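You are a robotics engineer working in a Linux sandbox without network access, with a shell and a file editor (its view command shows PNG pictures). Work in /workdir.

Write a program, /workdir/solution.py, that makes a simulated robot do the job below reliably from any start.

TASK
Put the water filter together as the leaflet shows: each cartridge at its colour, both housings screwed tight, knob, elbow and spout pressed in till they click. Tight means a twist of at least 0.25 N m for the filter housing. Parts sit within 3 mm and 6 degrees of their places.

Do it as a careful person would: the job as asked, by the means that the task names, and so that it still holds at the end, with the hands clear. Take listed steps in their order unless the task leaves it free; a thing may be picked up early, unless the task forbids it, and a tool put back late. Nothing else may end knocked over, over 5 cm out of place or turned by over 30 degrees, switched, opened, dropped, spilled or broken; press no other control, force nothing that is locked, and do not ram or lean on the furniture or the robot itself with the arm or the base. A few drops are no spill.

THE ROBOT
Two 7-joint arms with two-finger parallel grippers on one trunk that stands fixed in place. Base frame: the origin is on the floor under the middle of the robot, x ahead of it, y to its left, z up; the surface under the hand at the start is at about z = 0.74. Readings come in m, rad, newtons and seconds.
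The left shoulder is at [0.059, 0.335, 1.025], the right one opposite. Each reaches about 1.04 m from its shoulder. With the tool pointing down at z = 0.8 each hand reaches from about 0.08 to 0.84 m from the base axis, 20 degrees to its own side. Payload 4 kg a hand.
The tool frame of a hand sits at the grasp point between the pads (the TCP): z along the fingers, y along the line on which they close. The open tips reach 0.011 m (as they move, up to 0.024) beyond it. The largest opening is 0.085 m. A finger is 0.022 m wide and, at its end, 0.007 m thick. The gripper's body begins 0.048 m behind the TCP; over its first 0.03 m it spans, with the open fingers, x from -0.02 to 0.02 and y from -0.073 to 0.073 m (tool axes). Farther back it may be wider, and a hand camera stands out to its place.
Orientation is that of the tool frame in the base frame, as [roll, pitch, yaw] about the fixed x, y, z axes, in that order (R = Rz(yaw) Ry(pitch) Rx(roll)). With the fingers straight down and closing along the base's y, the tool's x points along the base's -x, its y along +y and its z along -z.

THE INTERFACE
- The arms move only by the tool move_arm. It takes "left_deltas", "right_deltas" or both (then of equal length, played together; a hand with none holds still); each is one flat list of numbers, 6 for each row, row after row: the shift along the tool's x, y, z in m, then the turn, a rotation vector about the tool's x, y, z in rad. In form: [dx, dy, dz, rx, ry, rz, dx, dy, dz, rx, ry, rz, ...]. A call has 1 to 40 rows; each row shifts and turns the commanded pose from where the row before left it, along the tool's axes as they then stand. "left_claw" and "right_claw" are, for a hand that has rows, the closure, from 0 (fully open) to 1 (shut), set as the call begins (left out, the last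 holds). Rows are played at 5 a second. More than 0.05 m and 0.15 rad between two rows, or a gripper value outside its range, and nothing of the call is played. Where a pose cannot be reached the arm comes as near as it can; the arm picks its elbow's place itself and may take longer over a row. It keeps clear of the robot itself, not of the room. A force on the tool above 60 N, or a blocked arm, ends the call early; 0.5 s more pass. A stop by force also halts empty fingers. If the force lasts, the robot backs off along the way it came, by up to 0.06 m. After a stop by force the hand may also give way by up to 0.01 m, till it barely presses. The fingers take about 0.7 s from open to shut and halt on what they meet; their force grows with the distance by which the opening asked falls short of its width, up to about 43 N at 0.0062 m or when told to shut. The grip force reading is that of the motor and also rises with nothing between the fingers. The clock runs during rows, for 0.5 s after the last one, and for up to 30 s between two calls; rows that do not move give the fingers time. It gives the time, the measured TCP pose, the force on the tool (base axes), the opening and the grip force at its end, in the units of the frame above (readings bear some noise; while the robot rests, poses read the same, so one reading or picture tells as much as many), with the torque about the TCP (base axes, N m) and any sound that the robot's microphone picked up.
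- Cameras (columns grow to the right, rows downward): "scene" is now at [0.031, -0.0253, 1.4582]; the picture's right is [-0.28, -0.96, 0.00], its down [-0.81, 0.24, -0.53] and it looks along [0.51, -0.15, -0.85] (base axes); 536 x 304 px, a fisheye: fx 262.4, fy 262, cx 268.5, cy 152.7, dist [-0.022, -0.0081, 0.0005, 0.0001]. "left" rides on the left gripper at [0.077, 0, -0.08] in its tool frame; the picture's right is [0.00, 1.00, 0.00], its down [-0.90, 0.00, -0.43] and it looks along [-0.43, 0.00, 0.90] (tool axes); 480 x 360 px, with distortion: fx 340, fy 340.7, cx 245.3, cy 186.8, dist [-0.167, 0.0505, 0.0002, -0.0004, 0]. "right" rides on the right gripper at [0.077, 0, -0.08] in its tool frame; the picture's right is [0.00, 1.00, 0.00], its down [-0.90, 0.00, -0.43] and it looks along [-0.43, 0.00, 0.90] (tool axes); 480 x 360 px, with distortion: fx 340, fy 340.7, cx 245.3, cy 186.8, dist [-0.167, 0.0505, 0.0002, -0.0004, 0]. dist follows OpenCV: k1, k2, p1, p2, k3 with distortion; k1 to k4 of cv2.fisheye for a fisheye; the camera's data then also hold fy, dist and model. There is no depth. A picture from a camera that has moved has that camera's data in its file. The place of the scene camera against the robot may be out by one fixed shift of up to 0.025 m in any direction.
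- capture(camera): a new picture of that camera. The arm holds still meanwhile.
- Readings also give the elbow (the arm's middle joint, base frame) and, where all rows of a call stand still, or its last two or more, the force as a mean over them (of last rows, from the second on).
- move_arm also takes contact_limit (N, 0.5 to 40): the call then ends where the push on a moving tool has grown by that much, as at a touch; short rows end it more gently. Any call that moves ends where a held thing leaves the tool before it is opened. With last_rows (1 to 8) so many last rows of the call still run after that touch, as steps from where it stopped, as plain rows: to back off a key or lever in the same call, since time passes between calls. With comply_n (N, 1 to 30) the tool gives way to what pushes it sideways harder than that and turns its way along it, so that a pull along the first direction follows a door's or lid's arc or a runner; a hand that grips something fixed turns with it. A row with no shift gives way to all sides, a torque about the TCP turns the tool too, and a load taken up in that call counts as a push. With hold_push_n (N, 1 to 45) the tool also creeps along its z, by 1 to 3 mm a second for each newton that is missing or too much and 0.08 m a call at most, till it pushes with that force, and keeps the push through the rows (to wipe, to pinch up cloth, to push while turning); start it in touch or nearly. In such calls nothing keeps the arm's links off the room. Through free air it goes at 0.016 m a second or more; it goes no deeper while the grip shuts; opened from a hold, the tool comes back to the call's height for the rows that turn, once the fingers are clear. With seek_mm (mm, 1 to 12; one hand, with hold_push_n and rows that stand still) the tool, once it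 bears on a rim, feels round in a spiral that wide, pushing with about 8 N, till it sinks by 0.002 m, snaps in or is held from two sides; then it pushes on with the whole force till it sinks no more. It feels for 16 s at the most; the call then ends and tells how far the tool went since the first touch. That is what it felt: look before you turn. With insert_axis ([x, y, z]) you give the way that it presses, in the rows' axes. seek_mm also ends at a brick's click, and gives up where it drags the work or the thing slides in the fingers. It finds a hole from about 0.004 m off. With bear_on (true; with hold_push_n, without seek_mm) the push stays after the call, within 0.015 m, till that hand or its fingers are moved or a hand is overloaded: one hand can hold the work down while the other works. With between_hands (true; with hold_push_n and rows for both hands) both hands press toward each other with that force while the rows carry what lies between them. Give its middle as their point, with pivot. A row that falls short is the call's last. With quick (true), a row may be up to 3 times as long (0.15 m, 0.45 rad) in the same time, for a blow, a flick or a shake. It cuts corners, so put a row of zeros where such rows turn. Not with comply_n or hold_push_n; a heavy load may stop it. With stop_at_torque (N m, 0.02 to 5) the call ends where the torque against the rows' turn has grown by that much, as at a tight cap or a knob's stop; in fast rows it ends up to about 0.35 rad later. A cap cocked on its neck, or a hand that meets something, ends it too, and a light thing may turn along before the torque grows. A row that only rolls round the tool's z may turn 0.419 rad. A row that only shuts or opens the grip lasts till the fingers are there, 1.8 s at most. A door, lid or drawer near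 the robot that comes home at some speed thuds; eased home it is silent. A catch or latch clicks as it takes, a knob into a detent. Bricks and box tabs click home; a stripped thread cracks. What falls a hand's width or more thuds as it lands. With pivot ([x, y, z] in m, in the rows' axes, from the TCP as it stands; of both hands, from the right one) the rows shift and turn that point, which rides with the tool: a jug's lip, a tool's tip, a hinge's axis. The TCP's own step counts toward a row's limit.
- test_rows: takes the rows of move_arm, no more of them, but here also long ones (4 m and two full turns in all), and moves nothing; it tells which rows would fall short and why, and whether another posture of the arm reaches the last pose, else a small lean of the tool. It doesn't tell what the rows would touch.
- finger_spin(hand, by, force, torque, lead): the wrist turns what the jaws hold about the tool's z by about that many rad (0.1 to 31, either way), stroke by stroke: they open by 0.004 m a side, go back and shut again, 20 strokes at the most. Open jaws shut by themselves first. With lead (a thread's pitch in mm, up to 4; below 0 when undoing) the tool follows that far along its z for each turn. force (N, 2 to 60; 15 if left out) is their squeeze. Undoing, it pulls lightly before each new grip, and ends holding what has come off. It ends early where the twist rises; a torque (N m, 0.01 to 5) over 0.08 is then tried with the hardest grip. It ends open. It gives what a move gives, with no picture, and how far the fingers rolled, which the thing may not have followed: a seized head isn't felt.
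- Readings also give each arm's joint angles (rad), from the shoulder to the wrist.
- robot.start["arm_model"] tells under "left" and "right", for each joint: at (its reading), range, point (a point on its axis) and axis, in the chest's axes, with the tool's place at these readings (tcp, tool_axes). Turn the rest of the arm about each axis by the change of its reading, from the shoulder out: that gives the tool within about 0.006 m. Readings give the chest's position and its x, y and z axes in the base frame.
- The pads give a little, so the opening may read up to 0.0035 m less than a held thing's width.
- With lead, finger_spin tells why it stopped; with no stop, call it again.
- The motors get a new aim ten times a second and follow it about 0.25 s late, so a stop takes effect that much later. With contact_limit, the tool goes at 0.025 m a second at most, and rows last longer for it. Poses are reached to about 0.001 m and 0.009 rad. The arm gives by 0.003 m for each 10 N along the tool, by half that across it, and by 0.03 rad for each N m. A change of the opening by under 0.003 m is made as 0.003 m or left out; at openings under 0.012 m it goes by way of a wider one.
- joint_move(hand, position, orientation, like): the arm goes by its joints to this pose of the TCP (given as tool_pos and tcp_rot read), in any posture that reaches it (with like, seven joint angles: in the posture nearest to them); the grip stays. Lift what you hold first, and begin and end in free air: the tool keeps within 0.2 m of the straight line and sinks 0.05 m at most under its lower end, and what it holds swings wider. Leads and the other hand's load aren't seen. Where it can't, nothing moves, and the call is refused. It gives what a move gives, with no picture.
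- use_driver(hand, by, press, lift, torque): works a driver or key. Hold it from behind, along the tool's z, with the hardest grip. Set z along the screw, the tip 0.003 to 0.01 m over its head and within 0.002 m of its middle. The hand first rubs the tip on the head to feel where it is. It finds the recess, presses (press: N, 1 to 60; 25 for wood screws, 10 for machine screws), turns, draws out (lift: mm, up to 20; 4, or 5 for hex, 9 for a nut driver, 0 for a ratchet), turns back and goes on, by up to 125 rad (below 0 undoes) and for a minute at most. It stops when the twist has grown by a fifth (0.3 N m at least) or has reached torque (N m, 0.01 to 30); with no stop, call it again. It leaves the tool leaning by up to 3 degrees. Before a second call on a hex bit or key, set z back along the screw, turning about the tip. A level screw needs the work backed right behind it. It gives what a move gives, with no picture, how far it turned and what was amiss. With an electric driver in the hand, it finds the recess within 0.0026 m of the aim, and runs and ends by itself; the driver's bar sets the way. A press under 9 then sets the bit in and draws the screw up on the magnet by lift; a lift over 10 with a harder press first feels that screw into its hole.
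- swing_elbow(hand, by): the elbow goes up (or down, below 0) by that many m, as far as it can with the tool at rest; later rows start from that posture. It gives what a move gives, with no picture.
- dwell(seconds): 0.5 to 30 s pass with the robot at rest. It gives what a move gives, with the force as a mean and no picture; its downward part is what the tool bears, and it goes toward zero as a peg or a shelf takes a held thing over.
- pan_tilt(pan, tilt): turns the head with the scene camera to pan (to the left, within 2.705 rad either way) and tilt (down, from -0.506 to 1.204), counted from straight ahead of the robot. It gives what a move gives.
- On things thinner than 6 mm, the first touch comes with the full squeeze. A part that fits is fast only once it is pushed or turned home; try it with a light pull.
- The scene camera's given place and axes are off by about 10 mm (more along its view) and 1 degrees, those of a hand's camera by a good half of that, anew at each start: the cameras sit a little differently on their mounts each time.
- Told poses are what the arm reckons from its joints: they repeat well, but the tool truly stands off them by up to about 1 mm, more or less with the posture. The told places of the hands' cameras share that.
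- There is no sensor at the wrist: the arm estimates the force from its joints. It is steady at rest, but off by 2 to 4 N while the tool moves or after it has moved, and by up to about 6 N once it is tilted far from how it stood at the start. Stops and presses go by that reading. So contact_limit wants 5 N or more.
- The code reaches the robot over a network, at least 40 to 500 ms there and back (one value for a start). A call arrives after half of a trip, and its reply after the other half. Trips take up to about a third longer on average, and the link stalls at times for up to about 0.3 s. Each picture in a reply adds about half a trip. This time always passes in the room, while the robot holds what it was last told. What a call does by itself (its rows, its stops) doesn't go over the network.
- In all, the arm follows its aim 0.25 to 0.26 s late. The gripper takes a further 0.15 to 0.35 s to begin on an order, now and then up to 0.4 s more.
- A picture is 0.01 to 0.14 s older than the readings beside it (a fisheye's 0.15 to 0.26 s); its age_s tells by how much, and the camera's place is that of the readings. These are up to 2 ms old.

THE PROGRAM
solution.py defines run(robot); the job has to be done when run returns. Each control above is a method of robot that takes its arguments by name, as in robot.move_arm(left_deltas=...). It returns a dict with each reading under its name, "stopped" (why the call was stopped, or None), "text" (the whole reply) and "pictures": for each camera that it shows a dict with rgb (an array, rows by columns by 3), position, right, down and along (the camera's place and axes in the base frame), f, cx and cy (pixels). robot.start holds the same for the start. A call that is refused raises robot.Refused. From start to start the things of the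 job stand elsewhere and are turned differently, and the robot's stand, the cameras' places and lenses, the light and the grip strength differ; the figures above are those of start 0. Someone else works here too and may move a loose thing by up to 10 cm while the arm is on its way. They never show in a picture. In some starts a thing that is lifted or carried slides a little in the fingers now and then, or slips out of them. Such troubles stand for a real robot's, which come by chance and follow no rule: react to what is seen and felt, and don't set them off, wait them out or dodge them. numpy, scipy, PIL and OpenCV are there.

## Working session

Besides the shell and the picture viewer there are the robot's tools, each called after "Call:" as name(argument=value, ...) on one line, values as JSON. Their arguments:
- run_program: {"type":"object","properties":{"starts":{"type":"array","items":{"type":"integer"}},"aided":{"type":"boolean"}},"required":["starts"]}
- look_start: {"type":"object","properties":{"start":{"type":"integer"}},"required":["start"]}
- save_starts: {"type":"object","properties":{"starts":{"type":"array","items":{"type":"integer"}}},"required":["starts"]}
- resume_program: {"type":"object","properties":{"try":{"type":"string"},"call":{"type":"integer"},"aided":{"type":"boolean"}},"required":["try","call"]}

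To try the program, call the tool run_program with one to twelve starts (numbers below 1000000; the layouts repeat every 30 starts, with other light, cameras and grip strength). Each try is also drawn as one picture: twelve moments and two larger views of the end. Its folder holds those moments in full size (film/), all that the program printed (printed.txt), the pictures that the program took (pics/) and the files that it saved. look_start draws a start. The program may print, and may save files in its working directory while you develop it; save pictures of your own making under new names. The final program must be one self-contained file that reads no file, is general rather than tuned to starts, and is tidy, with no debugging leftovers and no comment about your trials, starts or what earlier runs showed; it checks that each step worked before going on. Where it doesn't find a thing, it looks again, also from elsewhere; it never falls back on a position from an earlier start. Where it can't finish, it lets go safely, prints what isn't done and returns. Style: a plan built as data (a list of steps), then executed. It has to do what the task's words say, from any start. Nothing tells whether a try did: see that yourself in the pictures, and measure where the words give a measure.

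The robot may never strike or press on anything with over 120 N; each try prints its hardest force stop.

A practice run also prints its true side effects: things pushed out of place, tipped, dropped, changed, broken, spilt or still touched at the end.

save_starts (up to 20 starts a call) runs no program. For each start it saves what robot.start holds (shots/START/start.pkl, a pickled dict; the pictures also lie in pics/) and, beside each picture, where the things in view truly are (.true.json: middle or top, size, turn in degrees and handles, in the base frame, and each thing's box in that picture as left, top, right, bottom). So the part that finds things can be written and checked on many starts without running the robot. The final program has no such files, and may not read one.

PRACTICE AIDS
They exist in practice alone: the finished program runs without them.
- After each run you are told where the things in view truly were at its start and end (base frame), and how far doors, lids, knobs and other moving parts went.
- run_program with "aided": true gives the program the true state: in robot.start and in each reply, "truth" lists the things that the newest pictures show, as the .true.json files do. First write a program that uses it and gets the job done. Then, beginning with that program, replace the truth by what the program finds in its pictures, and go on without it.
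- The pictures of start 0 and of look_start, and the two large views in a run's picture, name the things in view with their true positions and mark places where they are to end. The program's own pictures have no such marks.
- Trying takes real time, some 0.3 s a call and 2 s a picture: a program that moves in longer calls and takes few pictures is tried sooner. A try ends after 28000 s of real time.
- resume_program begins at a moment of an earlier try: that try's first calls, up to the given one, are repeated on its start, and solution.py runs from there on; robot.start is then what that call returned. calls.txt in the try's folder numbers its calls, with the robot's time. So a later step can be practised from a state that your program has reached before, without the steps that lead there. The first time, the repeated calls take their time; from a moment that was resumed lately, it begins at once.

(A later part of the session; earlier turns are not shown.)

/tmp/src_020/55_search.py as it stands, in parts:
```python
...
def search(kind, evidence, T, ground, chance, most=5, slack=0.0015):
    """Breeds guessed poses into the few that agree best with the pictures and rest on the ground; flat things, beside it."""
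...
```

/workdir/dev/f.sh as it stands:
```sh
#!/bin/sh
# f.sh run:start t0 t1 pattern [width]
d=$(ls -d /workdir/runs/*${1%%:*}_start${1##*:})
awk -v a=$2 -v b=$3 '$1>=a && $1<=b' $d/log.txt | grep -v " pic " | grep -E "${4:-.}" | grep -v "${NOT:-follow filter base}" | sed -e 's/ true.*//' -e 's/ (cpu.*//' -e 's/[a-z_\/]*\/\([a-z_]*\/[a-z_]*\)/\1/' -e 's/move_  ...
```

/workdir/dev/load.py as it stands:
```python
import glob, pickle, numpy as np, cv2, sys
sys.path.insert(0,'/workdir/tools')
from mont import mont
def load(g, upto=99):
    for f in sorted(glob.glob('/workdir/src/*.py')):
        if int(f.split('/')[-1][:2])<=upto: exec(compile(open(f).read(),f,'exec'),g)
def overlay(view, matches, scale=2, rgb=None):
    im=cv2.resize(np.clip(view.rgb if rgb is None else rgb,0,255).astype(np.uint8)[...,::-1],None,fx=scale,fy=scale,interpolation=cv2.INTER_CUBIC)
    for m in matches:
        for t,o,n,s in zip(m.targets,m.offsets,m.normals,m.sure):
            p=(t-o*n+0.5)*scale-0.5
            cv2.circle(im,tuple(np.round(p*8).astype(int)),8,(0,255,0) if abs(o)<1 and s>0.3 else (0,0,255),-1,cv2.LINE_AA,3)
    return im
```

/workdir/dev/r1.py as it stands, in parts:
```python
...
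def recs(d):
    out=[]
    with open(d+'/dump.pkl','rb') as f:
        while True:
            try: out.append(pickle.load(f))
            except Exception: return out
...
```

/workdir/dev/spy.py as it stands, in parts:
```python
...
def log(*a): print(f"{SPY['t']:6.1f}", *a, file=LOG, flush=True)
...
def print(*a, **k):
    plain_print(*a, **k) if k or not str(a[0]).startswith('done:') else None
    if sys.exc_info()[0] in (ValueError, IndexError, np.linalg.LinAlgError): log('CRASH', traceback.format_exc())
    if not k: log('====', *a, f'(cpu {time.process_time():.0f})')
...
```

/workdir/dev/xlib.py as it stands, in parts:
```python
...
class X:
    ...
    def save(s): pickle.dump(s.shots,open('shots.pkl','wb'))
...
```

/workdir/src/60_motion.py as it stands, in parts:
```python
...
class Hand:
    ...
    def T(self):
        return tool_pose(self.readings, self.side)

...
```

```bash
cd /workdir; grep -n " pic " runs/021_start249/log.txt | awk '$2>=248 && $2<=262' | head; ls runs/021_start249/pics | sed -n 60,80p; dev/f.sh 021:249 245 470 "follow seal|====|slip_down/feel|find|take/|close_in" 150 | head -60
```

```text
121: 251.3 # 85 insert/line_up/look_at_seat/view pic 32 right
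122: 251.3 # 86 insert/line_up/look_at_seat/view pic 33 left
132: 260.1 # 93 inspect/look_at_seat/view pic 34 right
133: 260.1 # 94 inspect/look_at_seat/view pic 35 left
086_left.png
092_right.json
092_right.png
094_right.json
094_right.png
102_right.json
102_right.png
103_left.json
103_left.png
105_right.json
105_right.png
106_left.json
106_left.png
114_right.json
114_right.png
115_left.json
115_left.png
119_left.json
119_left.png
126_right.json
126_right.png
 246.7 sealing ring mg [30, 31] share 0.88 n 205 moved -0.4 -0.1 2.8 2.3deg ERR 0.4 -0.6 -0.2 tilt 2.2/2
 251.3 sealing ring mg [32, 33] share 0.80 n 178 moved -0.2 -0.8 0.3 0.9deg ERR -0.4 -1.3 -0.2 tilt 0.9/0
 273.0 sealing ring inspect [35, 36] share 0.92 n 155 moved 0.3 -0.2 -8.1 16.9deg ERR 1.5 0.8 0.2 tilt 16.4/17
 273.0 sealing ring inspect [35, 36] share 0.92 n 159 moved 0.8 0.4 7.2 17.6deg ERR 1.5 0.8 0.2 tilt 16.4/17
 292.5 # 104 feel R 11 c8 | p 48.9 33.3 91.6 | F 0.9 0.7 0.8 | w 0.0 g39 
 295.4 # 105 feel R 11 c18 | p 48.0 35.1 84.1 | F 0.9 -2.2 13.1 | w 0.0 g39 
 301.8 sealing ring inspect [38, 39] share 0.83 n 251 moved -0.3 -0.5 -0.2 0.9deg ERR 0.9 -1.0 2.7 tilt 15.7/16
 301.8 sealing ring inspect [38, 39] share 0.86 n 228 moved -0.1 -0.0 4.4 13.4deg ERR 0.3 -1.0 0.2 tilt 13.3/16
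 313.9 # 114 feel R 12 c8 | p 58.9 27.8 91.1 | F 1.5 -0.4 0.9 | w 0.0 g40 
 316.8 # 115 feel R 11 c18 | p 60.1 29.2 83.7 | F -0.1 -4.4 12.9 | w 0.0 g39 
 321.9 sealing ring inspect [41, 42] share 0.94 n 263 moved 0.5 -0.3 2.3 10.5deg ERR 0.4 -0.6 1.4 tilt 15.1/15
 321.9 sealing ring inspect [41, 42] share 0.93 n 258 moved 0.4 -0.3 6.7 15.1deg ERR 0.4 -0.6 1.3 tilt 15.1/15
 334.4 # 124 feel R 12 c8 | p 46.4 32.6 90.7 | F 0.4 0.0 1.6 | w 0.0 g39 
 337.0 # 125 feel R 10 c18 | p 46.9 36.2 82.7 | F -1.3 -1.5 12.0 | w 0.0 g39 
 342.5 sealing ring inspect [44, 45] share 0.88 n 267 moved 0.1 0.6 0.3 3.6deg ERR 0.4 -0.2 1.8 tilt 13.5/14
 342.5 sealing ring inspect [44, 45] share 0.87 n 254 moved 0.3 0.1 5.2 10.4deg ERR 0.1 -0.4 0.1 tilt 10.5/14
 342.5 ==== sealing ring round the orange boss: the sealing ring is not home
 345.5 sealing ring inspect [46, 47] share 0.83 n 251 moved -0.5 -0.0 0.0 0.2deg ERR 0.8 -0.3 3.0 tilt 13.5/14
 345.5 sealing ring inspect [46, 47] share 0.84 n 235 moved -0.4 -0.0 4.2 8.4deg ERR 0.3 -0.6 0.2 tilt 8.4/14
 356.9 # 137 feel R 12 c8 | p 51.9 32.1 90.5 | F 0.2 0.1 1.5 | w 0.0 g39 
 359.6 # 138 feel R 10 c18 | p 52.6 35.1 81.3 | F -0.4 -1.9 9.8 | w 0.0 g39 
 365.0 sealing ring inspect [49, 50] share 0.80 n 226 moved 0.8 0.1 3.2 12.5deg ERR 0.2 0.0 2.4 tilt 14.1/15
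 365.0 sealing ring inspect [49, 50] share 0.80 n 226 moved 0.2 -0.1 6.1 10.2deg ERR -0.0 -0.1 1.0 tilt 10.2/15
 379.2 # 147 feel L 11 c8 | p 32.0 27.3 90.8 | F 0.7 0.8 0.5 | w 0.0 g39 
 382.1 # 148 feel L 11 c18 | p 26.2 30.3 78.1 | F -0.9 -1.0 5.5 | w 0.0 g39 
 389.7 sealing ring inspect [52, 53] share 0.88 n 205 moved -1.0 -1.0 0.0 24.9deg ERR 0.8 -0.0 0.9 tilt 17.5/16
 389.7 sealing ring inspect [52, 53] share 0.88 n 203 moved -0.6 -0.9 7.5 17.6deg ERR 0.8 -0.0 0.9 tilt 17.6/16
 404.7 # 157 feel L 12 c8 | p 64.8 18.7 91.4 | F 0.2 0.3 0.1 | w 0.0 g39 
 407.6 # 158 feel L 11 c18 | p 65.5 21.7 84.3 | F -1.1 0.0 15.0 | w 0.0 g39 
 413.6 sealing ring inspect [55, 56] share 0.86 n 184 moved 0.7 0.6 0.1 1.2deg ERR 0.4 0.9 1.0 tilt 17.0/16
 413.6 sealing ring inspect [55, 56] share 0.88 n 179 moved 0.2 -0.4 7.3 16.2deg ERR 0.5 0.8 0.7 tilt 16.2/16
 413.6 ==== sealing ring round the orange boss: the sealing ring is not home
 416.3 sealing ring inspect [57, 58] share 0.85 n 177 moved 0.0 0.6 0.6 5.0deg ERR 0.1 1.4 1.8 tilt 18.1/16
 416.3 sealing ring inspect [57, 58] share 0.84 n 178 moved 0.2 0.3 8.0 19.0deg ERR 0.1 1.4 1.8 tilt 18.1/16
 416.3 ==== sealing ring round the orange boss: there is no way to grip the sealing ring
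 448.5 find sealing ring 3 rating 0.56 ERR 0.7 0.3 0.1 tilt 16.1/16
 455.8 sealing ring inspect [62, 63] share 0.87 n 175 moved -0.6 0.5 1.0 1.2deg ERR 0.4 0.3 -0.1 tilt 14.9/16
 455.8 sealing ring inspect [62, 63] share 0.87 n 174 moved 0.2 -0.3 7.2 15.5deg ERR 0.4 0.3 -0.1 tilt 14.9/16
 468.2 # 183 feel L 11 c8 | p 62.7 22.4 90.6 | F -0.7 0.3 0.4 | w 0.0 g39 
```

```bash
cd /workdir; python3 - <<'E'
from PIL import Image
import glob
d='runs/021_start249/pics/'
fs=sorted(glob.glob(d+'*.png'))
names=[f for f in fs if 80<=int(f.split('/')[-1][:3])<=130]
print([n.split('/')[-1] for n in names])
sel=names[:9]
W=Image.new('RGB',(1440,1080))
for i,f in enumerate(sel): W.paste(Image.open(f),(480*(i%3),360*(i//3)))
W.save('v/a.png')
E
for k in 250 251 256 257 262 264 266 240 243 249; do echo -n "$k: "; grep -E "follow sealing ring inspect|slip_down/feel.*=18|slip_down/feel.* 8.00.*xx|done: seal" runs/021_start$k/log.txt | awk '/follow/{ if ($1!=t) {match($0,/tilt [0-9.]*\/[0-9]*/); s=substr($0,RSTART,RLENGTH); sub(/.*\//,"",s); printf "%s ", s}; t=$1} /slip_down/{printf "W "} /done/{printf "| "}'; echo; done; for k in 211 212 217 222 228 230 231 233 238 239; do echo -n "$k: "; grep -E "follow sealing ring inspect|slip_down/feel.*=18|done: seal" runs/020_start$k/log.txt | awk '/follow/{ if ($1!=t) {match($0,/tilt [0-9.]*\/[0-9]*/); s=substr($0,RSTART,RLENGTH); sub(/.*\//,"",s); printf "%s ", s}; t=$1} /slip_down/{printf "W "} /done/{printf "| "}'; echo; done
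```

```text
['083_right.png', '086_left.png', '092_right.png', '094_right.png', '102_right.png', '103_left.png', '105_right.png', '106_left.png', '114_right.png', '115_left.png', '119_left.png', '126_right.png', '130_right.png']
250: 0 | 15 W 14 W 0 | 
251: 0 | 18 W 17 W 14 W 14 14 W 0 | 
256: 0 | 0 | 
257: 0 | 0 | 
262: 0 | 0 | 
264: 0 | 0 | 
266: 16 W 14 W 0 | 23 23 W 19 W 0 | 
240: 23 16 W 0 | 16 W 14 W 0 | 
243: 20 W 0 | 16 W 0 | 
249: 15 W 0 | 17 W 16 W 15 W 14 14 W 15 W 16 W 16 16 16 W 15 W 0 | 
211: 0 | 0 | 
212: 0 | 23 20 W 16 W 0 | 
217: 16 W 0 | 0 | 
222: 16 W 14 W 15 W 14 14 W 0 | 16 W 14 W 0 | 
228: 0 | 15 W 14 W 0 | 
230: 0 | 0 | 
231: 0 | 0 | 
233: 16 W 14 W 0 | 16 W 14 W 0 | 
238: 0 | 0 | 
239: 0 | 0 | 
```

View /workdir/v/a.png

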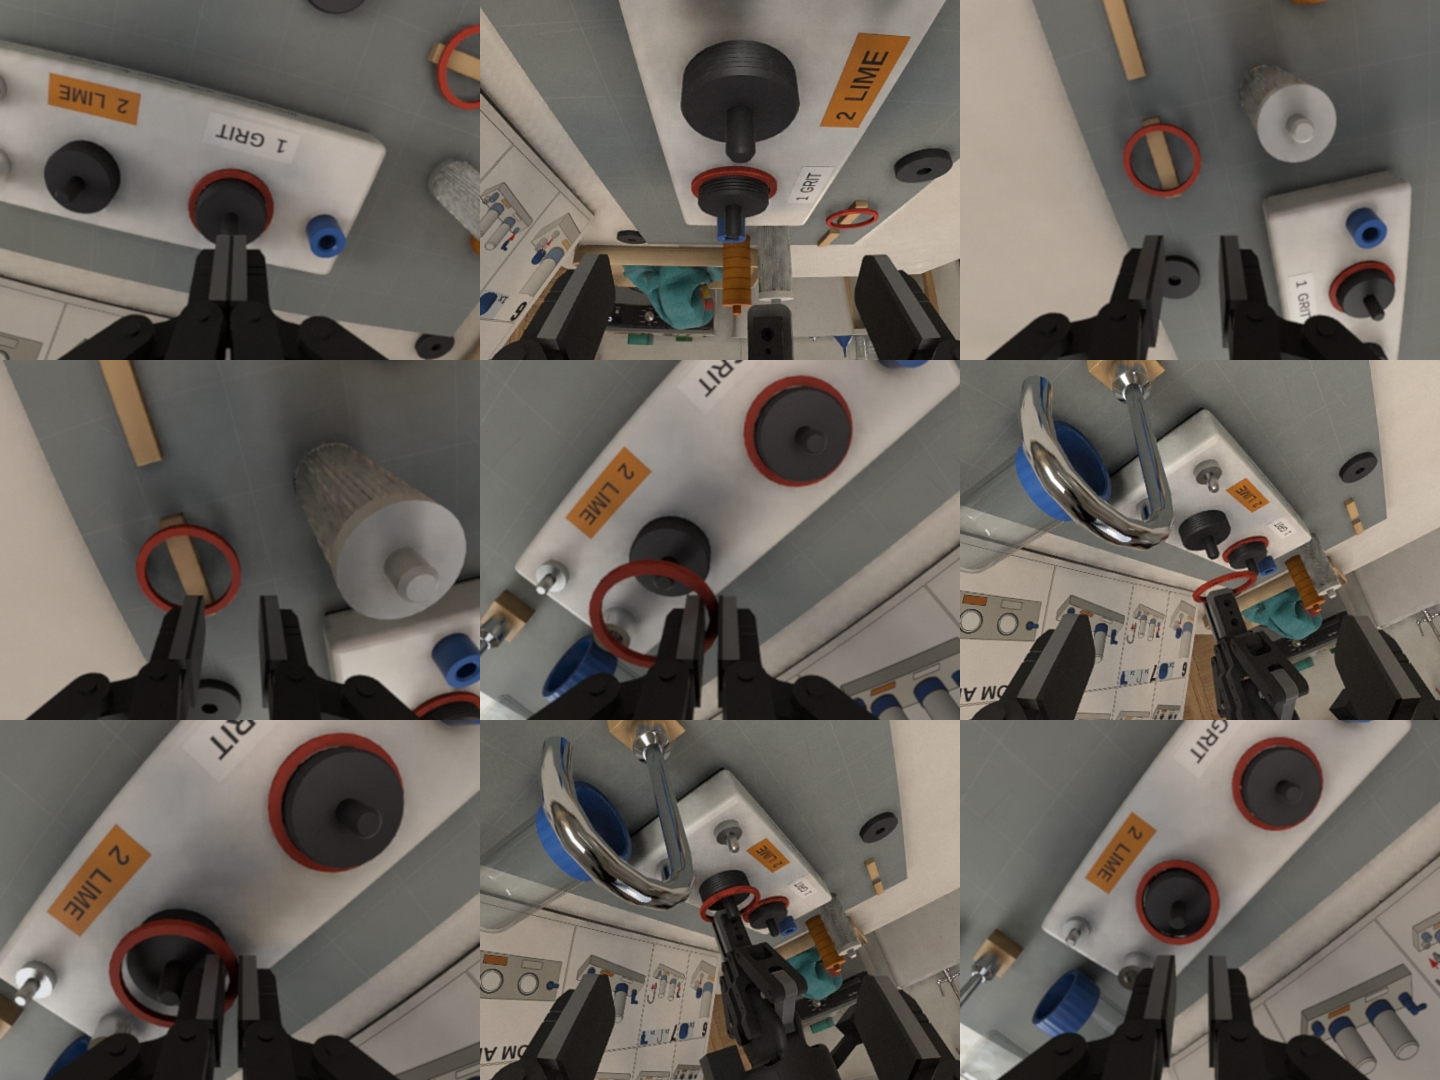

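```bash
cd /workdir/dev; cat r1.py | head -30; cat > c13.py <<'E'
"""wipes: tool orientation against the radial direction, stop height, outcome"""
from r1 import *
import re
for run in sys.argv[1:]:
  for d in sorted(glob.glob(f'../runs/{run}_start*')):
    L=open(d+'/log.txt').read().split('\n'); R=list(recs(d))
    for i,l in enumerate(L):
        if 'slip_down/feel' in l and 'contact_limit=18' in l:
            t=float(l.split()[0]); p=np.array(l.split('| p')[1].split('|')[0].split(),float); F=l.split('| F')[1].split('|')[0]
            v=[r for r in R if r['what']=='view' and r['t']<t][-1]
            b=[r for r in R if r['what']=='follow' and r['kind']=='filter base' and r['t']<t][-1]['out']
            Rt=b[:3,:3].T@v['tool'][:3,:3]
            tip=p+24.4*Rt[:,2]; c=np.array([45*np.sign(tip[0]),12]); o=tip[:2]-c; r=np.linalg.norm(o); o/=r
            tl=lambda s: re.search(r'tilt [\d.]+/(\d+)',s).group(1)
            before=[x for x in L[:i] if 'follow sealing ring' in x][-1]; after=[x for x in L[i:] if 'follow sealing ring' in x][0]
            print(d[-3:],f"{t:.0f} r {r:.1f} z {tip[2]-44:.1f} x.out {abs(Rt[:2,0]@o):.2f} lean_out {np.degrees(-Rt[:2,2]@o):.0f} lean {np.degrees(np.arccos(-Rt[2,2])):.0f} F{F}{'STOP' if 'STOP' in l else '    '} {tl(before)}->{tl(after)}")
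E
python3 c13.py 020 021
```

```text
from load import *
load(globals(),62)
from mock import Mock
import time
np.set_printoptions(linewidth=200,suppress=True,precision=3)
def recs(d):
    out=[]
    with open(d+'/dump.pkl','rb') as f:
        while True:
            try: out.append(pickle.load(f))
            except Exception: return out
if __name__=='__main__':
  for d in sys.argv[1:]:
    m=Mock(globals(),int(d.split('start')[-1]))
    for r in recs(d):
        if r['what']!='route': continue
        h=Hand(m,r['side'],dict(m.start)); h.readings.update(r['readings']); h.balls=lambda:r['balls']; ob=Solids(r['obstacles'])
        q=np.linspace(r['q'],r['goal'],12); g=h.gaps(*h.arm.forward(q),r['balls'],ob)
        print(d[-8:],r['t'],r['side'],r['q'],r['goal'],'\n  from',h.arm.forward(q[0])[0][:3,3],'to',h.arm.forward(q[-1])[0][:3,3],'\n  room',g.min(1)*1000,g.argmin(1)-g.shape[1])
        if len(sys.argv)<9:
            t=time.process_time()
            try: w=h.route(r['goal'],ob,np.random.default_rng(1)); print('  ok',len(w),end='')
            except Mishap: print('  FAIL',end='')
            print(f' {time.process_time()-t:.1f}s')
212 259 r 22.9 z 15.9 x.out 1.00 lean_out 0 lean 0 F -1.5 -2.9 15.1      20->16
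212 280 r 24.3 z 10.9 x.out 1.00 lean_out -0 lean 0 F 0.1 -0.7 7.8      16->0
217 187 r 25.2 z 11.0 x.out 0.99 lean_out 0 lean 0 F -2.0 -1.3 6.6      16->0
222 200 r 23.9 z 13.6 x.out 1.00 lean_out 0 lean 0 F -2.6 -0.2 11.6      16->14
222 227 r 25.0 z 8.6 x.out 0.99 lean_out -0 lean 0 F -1.4 -0.7 6.1      14->15
222 256 r 24.0 z 13.9 x.out 0.99 lean_out 0 lean 0 F -3.1 1.9 11.7      15->14
222 281 r 24.6 z 9.2 x.out 0.99 lean_out 0 lean 0 F -0.3 0.0 6.9      14->0
222 372 r 24.1 z 12.6 x.out 1.00 lean_out -0 lean 0 F -0.5 1.5 11.7      16->14
222 403 r 24.4 z 13.7 x.out 1.00 lean_out -0 lean 0 F -2.3 3.0 11.3      14->0
228 258 r 24.1 z 14.4 x.out 1.00 lean_out -0 lean 0 F -2.8 1.7 10.7      15->14
228 287 r 25.1 z 12.3 x.out 1.00 lean_out 0 lean 0 F -3.0 2.9 9.8      14->0
233 184 r 21.0 z 18.0 x.out 0.94 lean_out 20 lean 20 F 0.4 -0.5 11.4      16->14
233 214 r 24.4 z 12.0 x.out 0.66 lean_out 14 lean 20 F -0.1 -2.5 5.7      14->0
233 303 r 24.8 z 16.2 x.out 0.98 lean_out -10 lean 10 F -6.9 -3.6 11.9      16->14
233 340 r 25.3 z 14.7 x.out 0.98 lean_out -10 lean 10 F -2.1 0.9 8.4      14->0
240 213 r 24.9 z 11.6 x.out 0.99 lean_out 0 lean 0 F -1.1 1.1 8.8      16->0
240 287 r 25.7 z 15.0 x.out 0.98 lean_out -10 lean 10 F -2.4 -1.7 9.1      16->14
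240 309 r 26.7 z 13.4 x.out 0.98 lean_out -10 lean 10 F -1.8 -1.3 8.9      14->0
243 187 r 25.5 z 12.5 x.out 1.00 lean_out 0 lean 0 F -0.2 -3.1 2.5      20->0
243 254 r 24.3 z 16.9 x.out 1.00 lean_out 0 lean 0 F 0.4 -2.1 -2.3 STOP 16->0
249 208 r 26.9 z 14.1 x.out 1.00 lean_out 0 lean 0 F 0.8 -0.9 12.9      15->0
249 295 r 23.3 z 15.7 x.out 0.99 lean_out -0 lean 0 F 0.9 -2.2 13.1      17->16
249 317 r 22.9 z 15.3 x.out 1.00 lean_out -0 lean 0 F -0.1 -4.4 12.9      16->15
249 337 r 24.4 z 14.3 x.out 1.00 lean_out -0 lean 0 F -1.3 -1.5 12.0      15->14
249 360 r 24.2 z 12.9 x.out 1.00 lean_out 0 lean 0 F -0.4 -1.9 9.8      14->15
249 382 r 26.3 z 9.7 x.out 1.00 lean_out -0 lean 0 F -0.9 -1.0 5.5      15->16
249 408 r 22.7 z 15.9 x.out 0.98 lean_out -0 lean 0 F -1.1 0.0 15.0      16->16
249 471 r 23.5 z 15.2 x.out 1.00 lean_out -0 lean 0 F -0.4 -0.5 12.3      16->15
249 496 r 24.8 z 11.6 x.out 0.99 lean_out -0 lean 0 F -1.4 1.2 8.5      15->0
250 232 r 23.8 z 15.6 x.out 1.00 lean_out 0 lean 0 F -6.6 0.9 13.6      15->14
250 256 r 24.5 z 12.8 x.out 1.00 lean_out -0 lean 0 F -4.0 -1.4 9.7      14->0
251 245 r 22.9 z 15.3 x.out 1.00 lean_out 0 lean 0 F -3.9 5.6 15.0      18->17
251 268 r 24.5 z 12.3 x.out 1.00 lean_out -0 lean 0 F -2.5 3.3 10.3      17->14
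251 293 r 24.4 z 13.3 x.out 1.00 lean_out -0 lean 0 F -3.9 4.7 12.0      14->14
251 323 r 24.6 z 10.8 x.out 0.99 lean_out 0 lean 0 F -0.9 1.4 8.0      14->0
266 206 r 24.3 z 13.7 x.out 1.00 lean_out 0 lean 0 F -2.9 -3.4 12.6      16->14
266 228 r 24.9 z 13.2 x.out 1.00 lean_out 0 lean 0 F -3.5 -3.8 9.9      14->0
266 345 r 22.8 z 16.6 x.out 1.00 lean_out 0 lean 0 F -2.4 -5.4 16.3      23->19
266 363 r 23.3 z 15.0 x.out 1.00 lean_out -0 lean 0 F -0.5 -3.8 14.2      19->0
```

```bash
cd /workdir; dev/f.sh 021:264 1240 1600 "follow inlet|follow swan|swivel/shut|HEARD|====" 150 | awk '{k=$1 $4 $5 $6; if ($0 ~ /true_up|inspect/) {s=$0; sub(/.*share /,"",s); s=substr(s,1,4)+0; if (k==pk) { if (s>bs) {b=$0; bs=s} } else { if (b) print b; b=$0; bs=s; pk=k } } else { if (b) print b; b=""; pk=""; print } } END{if(b)print b}'; echo;  dev/f.sh 021:256 1240 1600 "follow inlet|follow swan|swivel/shut|HEARD|====" 150 | awk '{k=$1 $4 $5 $6; if ($0 ~ /true_up|inspect/) {s=$0; sub(/.*share /,"",s); s=substr(s,1,4)+0; if (k==pk) { if (s>bs) {b=$0; bs=s} } else { if (b) print b; b=$0; bs=s; pk=k } } else { if (b) print b; b=""; pk=""; print } } END{if(b)print b}'; cat dev/c8.py
```

```text
1245.7 inlet elbow mg [132, 133] share 0.87 n 64 moved 2.1 -4.0 -1.6 1.5deg ERR 1.4 -0.9 -0.4 tilt 0.3/1 yaw 2.1
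1258.6 inlet elbow mg [135, 136] share 0.90 n 52 moved 0.7 -1.5 -0.9 4.8deg ERR 2.6 -3.0 -0.1 tilt 4.8/1 yaw 3.2
1270.8 inlet elbow mg [138, 139] share 0.94 n 68 moved 2.7 -2.9 -1.2 1.8deg ERR 5.5 -6.0 -2.1 tilt 0.9/4 yaw 1.8
1282.6 inlet elbow mg [141, 142] share 0.94 n 57 moved 1.0 -1.4 -0.1 1.3deg ERR 6.1 -6.7 -1.8 tilt 1.2/4 yaw 2.2
1307.0 ==== elbow clicked into the blue port: the inlet elbow did not go in
1338.0 inlet elbow mg [144, 145] share 0.85 n 65 moved -5.6 5.8 4.5 6.1deg ERR 0.6 -0.7 0.9 tilt 6.2/6 yaw 2.3
1354.8 inlet elbow mg [147, 148] share 0.87 n 60 moved 0.4 -0.9 -2.8 1.9deg ERR 1.6 -1.5 0.0 tilt 1.9/2 yaw 2.8
1369.3 inlet elbow inspect [149, 150] share 0.90 n 56 moved -0.7 0.1 -0.1 2.4deg ERR -1.2 0.8 -0.3 tilt 1.3/0 yaw 1.4
1414.6 # 660 press_home/push R 1 | p -105.8 11.9 112.5 | F -2.1 -2.2 33.0 | w 0.0 g35 HEARD snap
1418.9 inlet elbow inspect [153, 154] share 0.98 n 59 moved -0.0 -0.1 -0.3 2.6deg ERR -2.0 0.4 -0.1 tilt 0.4/0 yaw 0.6
1418.9 ==== done: elbow clicked into the blue port
1441.7 swan neck spout locate [155] share 0.76 n 88 moved 4.0 0.9 -0.5 3.0deg ERR 9.6 -2.5 -3.5 tilt 5.2/7 yaw -6.4
1445.6 swan neck spout locate [155, 156] share 0.70 n 149 moved -0.8 0.1 0.1 1.8deg ERR 8.1 -2.4 -3.4 tilt 5.2/7 yaw -4.5
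1449.9 ==== spout clicked into the chrome port: the right hand closed to 17 mm, not to 8 mm
1486.6 swan neck spout locate [160] share 0.88 n 105 moved 0.5 0.5 0.2 1.1deg ERR 0.8 0.3 -2.6 tilt 6.4/7 yaw 0.6
1490.3 swan neck spout locate [160, 161] share 0.85 n 180 moved 0.3 0.0 0.0 1.4deg ERR 1.4 0.4 -2.6 tilt 6.1/7 yaw -0.1
1500.8 swan neck spout mg [162, 163] share 0.75 n 163 moved 1.7 0.8 -1.0 4.3deg ERR 1.2 1.3 -1.6 tilt 2.7/2 yaw -0.2
1508.4 swan neck spout mg [164, 165] share 0.82 n 154 moved -0.6 -0.0 0.1 2.7deg ERR -0.0 0.5 -0.1 tilt 2.3/1 yaw 1.6
1514.7 swan neck spout mg [166, 167] share 0.77 n 147 moved 0.3 -0.5 0.3 0.5deg ERR -0.0 0.2 -0.0 tilt 0.6/3 yaw 1.5
1523.1 swan neck spout true_up [168] share 0.68 n 23 moved -2.4 -1.7 -3.1 11.7deg ERR -3.7 -2.1 -4.1 tilt 2.9/2 yaw 7.4
1526.0 swan neck spout true_up [169] share 0.73 n 23 moved -3.6 -1.8 -1.7 6.2deg ERR -4.5 -1.2 -2.3 tilt 1.2/2 yaw 4.6
1543.8 # 727 insert/push L 1 | p 106.2 32.3 102.9 | F -2.3 2.9 21.7 | w 8.0 g45 HEARD snap
1549.5 swan neck spout inspect [170, 171] share 0.75 n 113 moved 0.4 -0.1 -0.8 2.9deg ERR 0.1 0.2 -0.8 tilt 0.9/0 yaw 2.0
1549.5 ==== done: spout clicked into the chrome port

1243.6 inlet elbow mg [122, 123] share 0.79 n 135 moved 0.0 -2.4 -0.6 2.7deg ERR -0.1 -0.7 -0.1 tilt 53.3/57 yaw 1.7
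1247.8 inlet elbow mg [124, 125] share 0.71 n 128 moved -0.0 -0.0 0.1 0.8deg ERR -0.2 -1.6 0.1 tilt 53.7/57 yaw 1.3
1293.5 inlet elbow mg [127, 128] share 0.93 n 71 moved -0.3 0.1 0.4 4.6deg ERR 1.7 -0.5 1.5 tilt 4.0/3 yaw 4.6
1317.8 inlet elbow mg [130, 131] share 0.82 n 51 moved -0.7 -1.2 -1.3 1.4deg ERR 0.0 -1.5 -0.6 tilt 1.8/2 yaw 5.3
1331.9 inlet elbow inspect [132, 133] share 0.92 n 61 moved -0.3 0.2 -0.3 3.0deg ERR 0.9 0.9 1.1 tilt 0.3/0 yaw 0.7
1359.9 # 606 swivel/shut R 1 right_claw=1 | p -105.6 11.9 102.5 | F -0.6 -0.3 1.8 | w 14.3 g47 
1366.0 inlet elbow inspect [136, 137] share 0.91 n 62 moved 0.0 0.2 0.1 1.8deg ERR 0.3 1.1 0.7 tilt 1.7/0 yaw 1.8
1399.3 # 626 press_home/push R 1 | p -104.4 12.3 113.2 | F -3.8 -2.6 18.6 | w 0.0 g37 HEARD snap
1403.7 inlet elbow inspect [140, 141] share 0.90 n 61 moved -0.5 0.2 -1.1 1.0deg ERR -0.2 1.3 1.0 tilt 1.3/0 yaw 2.1
1403.7 ==== done: elbow clicked into the blue port
1434.9 swan neck spout locate [142] share 0.82 n 104 moved -0.5 3.0 0.6 4.4deg ERR 5.9 0.3 -2.5 tilt 7.3/7 yaw -10.3
1438.8 swan neck spout locate [142, 143] share 0.92 n 211 moved -2.1 0.0 -0.5 7.9deg ERR 1.1 0.2 -3.2 tilt 9.0/7 yaw -3.0
1453.7 swan neck spout mg [144, 145] share 0.79 n 166 moved 4.6 0.8 -0.3 10.3deg ERR 0.4 0.5 -1.4 tilt 5.0/5 yaw -0.4
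1460.3 swan neck spout mg [146, 147] share 0.75 n 135 moved -0.6 0.2 -0.4 2.5deg ERR -0.1 0.7 -0.1 tilt 1.7/1 yaw 1.6
1465.0 swan neck spout mg [148, 149] share 0.70 n 146 moved 0.4 -0.9 -0.4 0.7deg ERR -0.4 -0.0 -1.0 tilt 0.3/1 yaw 1.5
1472.5 swan neck spout true_up [150] share 0.95 n 35 moved 0.4 -0.6 -3.4 18.3deg ERR -0.4 -1.1 -4.4 tilt 1.3/1 yaw 2.6
1483.2 # 666 insert/push L 1 | p 108.1 35.0 101.7 | F -3.2 -0.1 10.7 | w 8.1 g47 HEARD snap
1499.3 swan neck spout inspect [151, 153] share 0.82 n 159 moved -0.8 0.4 -2.3 2.2deg ERR -0.8 0.2 -2.8 tilt 0.8/0 yaw 1.2
1499.3 ==== done: spout clicked into the chrome port
from r1 import *
k,name=sys.argv[1],sys.argv[2]; t0=float(sys.argv[3]) if len(sys.argv)>3 else 0
R=recs(glob.glob(f"../runs/*{k.split(':')[0]}_start{k.split(':')[1]}")[0]); out=None; by=None
for r in R:
    if r['what']=='view':
        for t in r['truth'] or []:
            if t['name']=='filter base': by=t['yaw']
        s=[(np.round(np.array(t['centre'])*1000).tolist(),t['tilt'],round(t['yaw']-by,1),by) for t in r['truth'] or [] if name in t['name'] and r['t']>=t0]
        if s!=out and s: print(f"{r['t']:.0f}",r['number'],s); out=s
```

```bash
cd /workdir/dev; cat rl.py; python3 rl.py 021:264 swan 168 169 171; cp ../v/a.png ../v/b.png; python3 rl.py 021:256 inlet 133 137 141; python3 -c "
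from PIL import Image
a=Image.open('../v/b.png');b=Image.open('../v/a.png');print(a.size,b.size)
W=Image.new('RGB',(max(a.width,b.width),a.height+b.height));W.paste(a,(0,0));W.paste(b,(0,a.height));W.save('../v/a.png')"
```

```text
"""Reloads the views and follow calls of a run."""
from load import *
load(globals(),62)
import json, os
KINDS={k.name:k for k in (BASE,BOARD,SEAL,PLEATED,RESIN,CENTRER,HOUSING,KNOB,ELBOW,SPOUT,TRAY,LEAFLET)}
MID = {'swan neck spout': mm(21.5, 0, 63), 'valve knob': mm(0, 0, 10), 'inlet elbow': mm(-8, 0, 22), 'filter base': mm(0, 0, 44)}
class Run:
    def __init__(s,name):
        s.dir=glob.glob(f'/workdir/runs/*{name.split(":")[0]}_start{name.split(":")[1]}')[0]; s.recs=[]
        with open(s.dir+'/dump.pkl','rb') as f:
            while True:
                try: s.recs.append(pickle.load(f))
                except Exception: break
        s.views={r['number']:r for r in s.recs if r['what']=='view'}; s.follows=[r for r in s.recs if r['what']=='follow']
        s.files=[f for f in sorted(glob.glob(s.dir+'/pics/*.png')) if not os.path.basename(f).startswith('000')]
        s.scene=next((r for r in s.recs if r['what']=='scene'),None); s.cams={}
    def view(s,n,told=None,cor=None):
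        r=s.views[n]; f=s.file(r); j=json.load(open(f[:-4]+'.json')); j['rgb']=cv2.imread(f)[...,::-1]
        cam=s.cams.setdefault(r['side'],Camera(j)); cam.correction=cor if cor is not None else s.scene['cor'][r['side']] if s.scene else np.eye(4)
        v=View(cam,j,r['tool'],r['hands']); v.number=n; v.side=r['side']; v.raw=j['rgb']; v.truth=r['truth']
        if told is not None: v.told=told
        return v
    def file(s,r):
        if not hasattr(s,'order'): s.order=sorted(s.files,key=lambda f:int(os.path.basename(f).split('_')[0]))
        f=s.order[r['number']-1]; assert r['side'] in f and np.abs(np.array(json.load(open(f[:-4]+'.json'))['position'])-r['told'][:3,3]).max()<2e-4
        return f
    def of(s,f): return [s.view(*v) for v in f['views']]
    def fix(s,items): return items
    def kind(s,f):
        k=KINDS[f['kind']]
        if k is BASE: k=copy(k); k.shape=Solids(f['shape'])
        return k
def err(kind,P,views):
    ts=[t for v in views[-2:] for t in v.truth or [] if t['name']==kind.name]
    if not ts: return None
    c=place(P,MID.get(kind.name,kind.middle)); t=min(ts[::-1],key=lambda t:round(np.linalg.norm(t['centre']-c),2))
    return np.r_[(c-t['centre'])*1000,np.degrees(angle_between(P[:3,2],UP))-t['tilt']]
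def crop(v,kind,T,others,size=400,marks=True,reach=3,pad=.012):
    px=v.project(apply(T,kind.balls[:,:3])); px=np.clip(px,0,np.array(v.camera.shape[::-1])); c=(px.min(0)+px.max(0))/2
    h=np.ptp(px,axis=0).max()/2+(pad+kind.balls[:,3].max())*340/np.linalg.norm(place(T,kind.middle)-v.eye); k=size/2/h
    M=np.array([[k,0,size/2-k*c[0]],[0,k,size/2-k*c[1]]]); im=cv2.warpAffine(np.ascontiguousarray(v.raw[...,::-1]),M,(size,size),flags=cv2.INTER_CUBIC)
    if marks:
        m=Match(v,kind.shape,T,others,reach)
        for t,o,n,s in zip(m.targets,m.offsets,m.normals,m.sure):
            p=(t-o*n/(n@n)-c)*k+size/2; cv2.circle(im,tuple(np.round(p*8).astype(int)),10,(0,255,0) if abs(o)<1.2 and s>0.3 else (0,0,255),-1,cv2.LINE_AA,3)
    cv2.putText(im,str(v.number),(4,16),0,.5,(0,255,255),1)
    return im
def grid(ims,cols,name='/workdir/v/a.png'):
    ims=ims+[0*ims[0]]*(-len(ims)%cols); cv2.imwrite(name,np.vstack([np.hstack(ims[i:i+cols]) for i in range(0,len(ims),cols)]))
if __name__=='__main__':
    # rl.py run:start word view [word view ...]   (word 'raw' shows whole picture)
    R=Run(sys.argv[1]); ims=[]; a=sys.argv[2:]; marks=not os.environ.get('NOMARK')
    for w,n in zip(a[::2],a[1::2]):
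        if w=='raw': im=np.zeros((400,400,3),np.uint8); im[:300]=cv2.resize(R.view(int(n)).raw[...,::-1],(400,300)); cv2.putText(im,n,(4,320),0,.5,(0,255,255),1); ims.append(im); continue
        f=max([f for f in R.follows if w in f['kind'] and f['views'][-1][0]==int(n)],key=lambda f:f['share'])
        ims+=[crop(v,R.kind(f),f['out'],f['others'],marks=marks) for v in R.of(f)[-2:]]
    grid(ims,4 if len(ims)>3 else len(ims))
(1440, 1080) (1440, 1080)Traceback (most recent call last):
  File "/workdir/dev/rl.py", line 55, in <module>
    f=max([f for f in R.follows if w in f['kind'] and f['views'][-1][0]==int(n)],key=lambda f:f['share'])
ValueError: max() iterable argument is empty
Traceback (most recent call last):
  File "/workdir/dev/rl.py", line 55, in <module>
    f=max([f for f in R.follows if w in f['kind'] and f['views'][-1][0]==int(n)],key=lambda f:f['share'])
ValueError: max() iterable argument is empty
```

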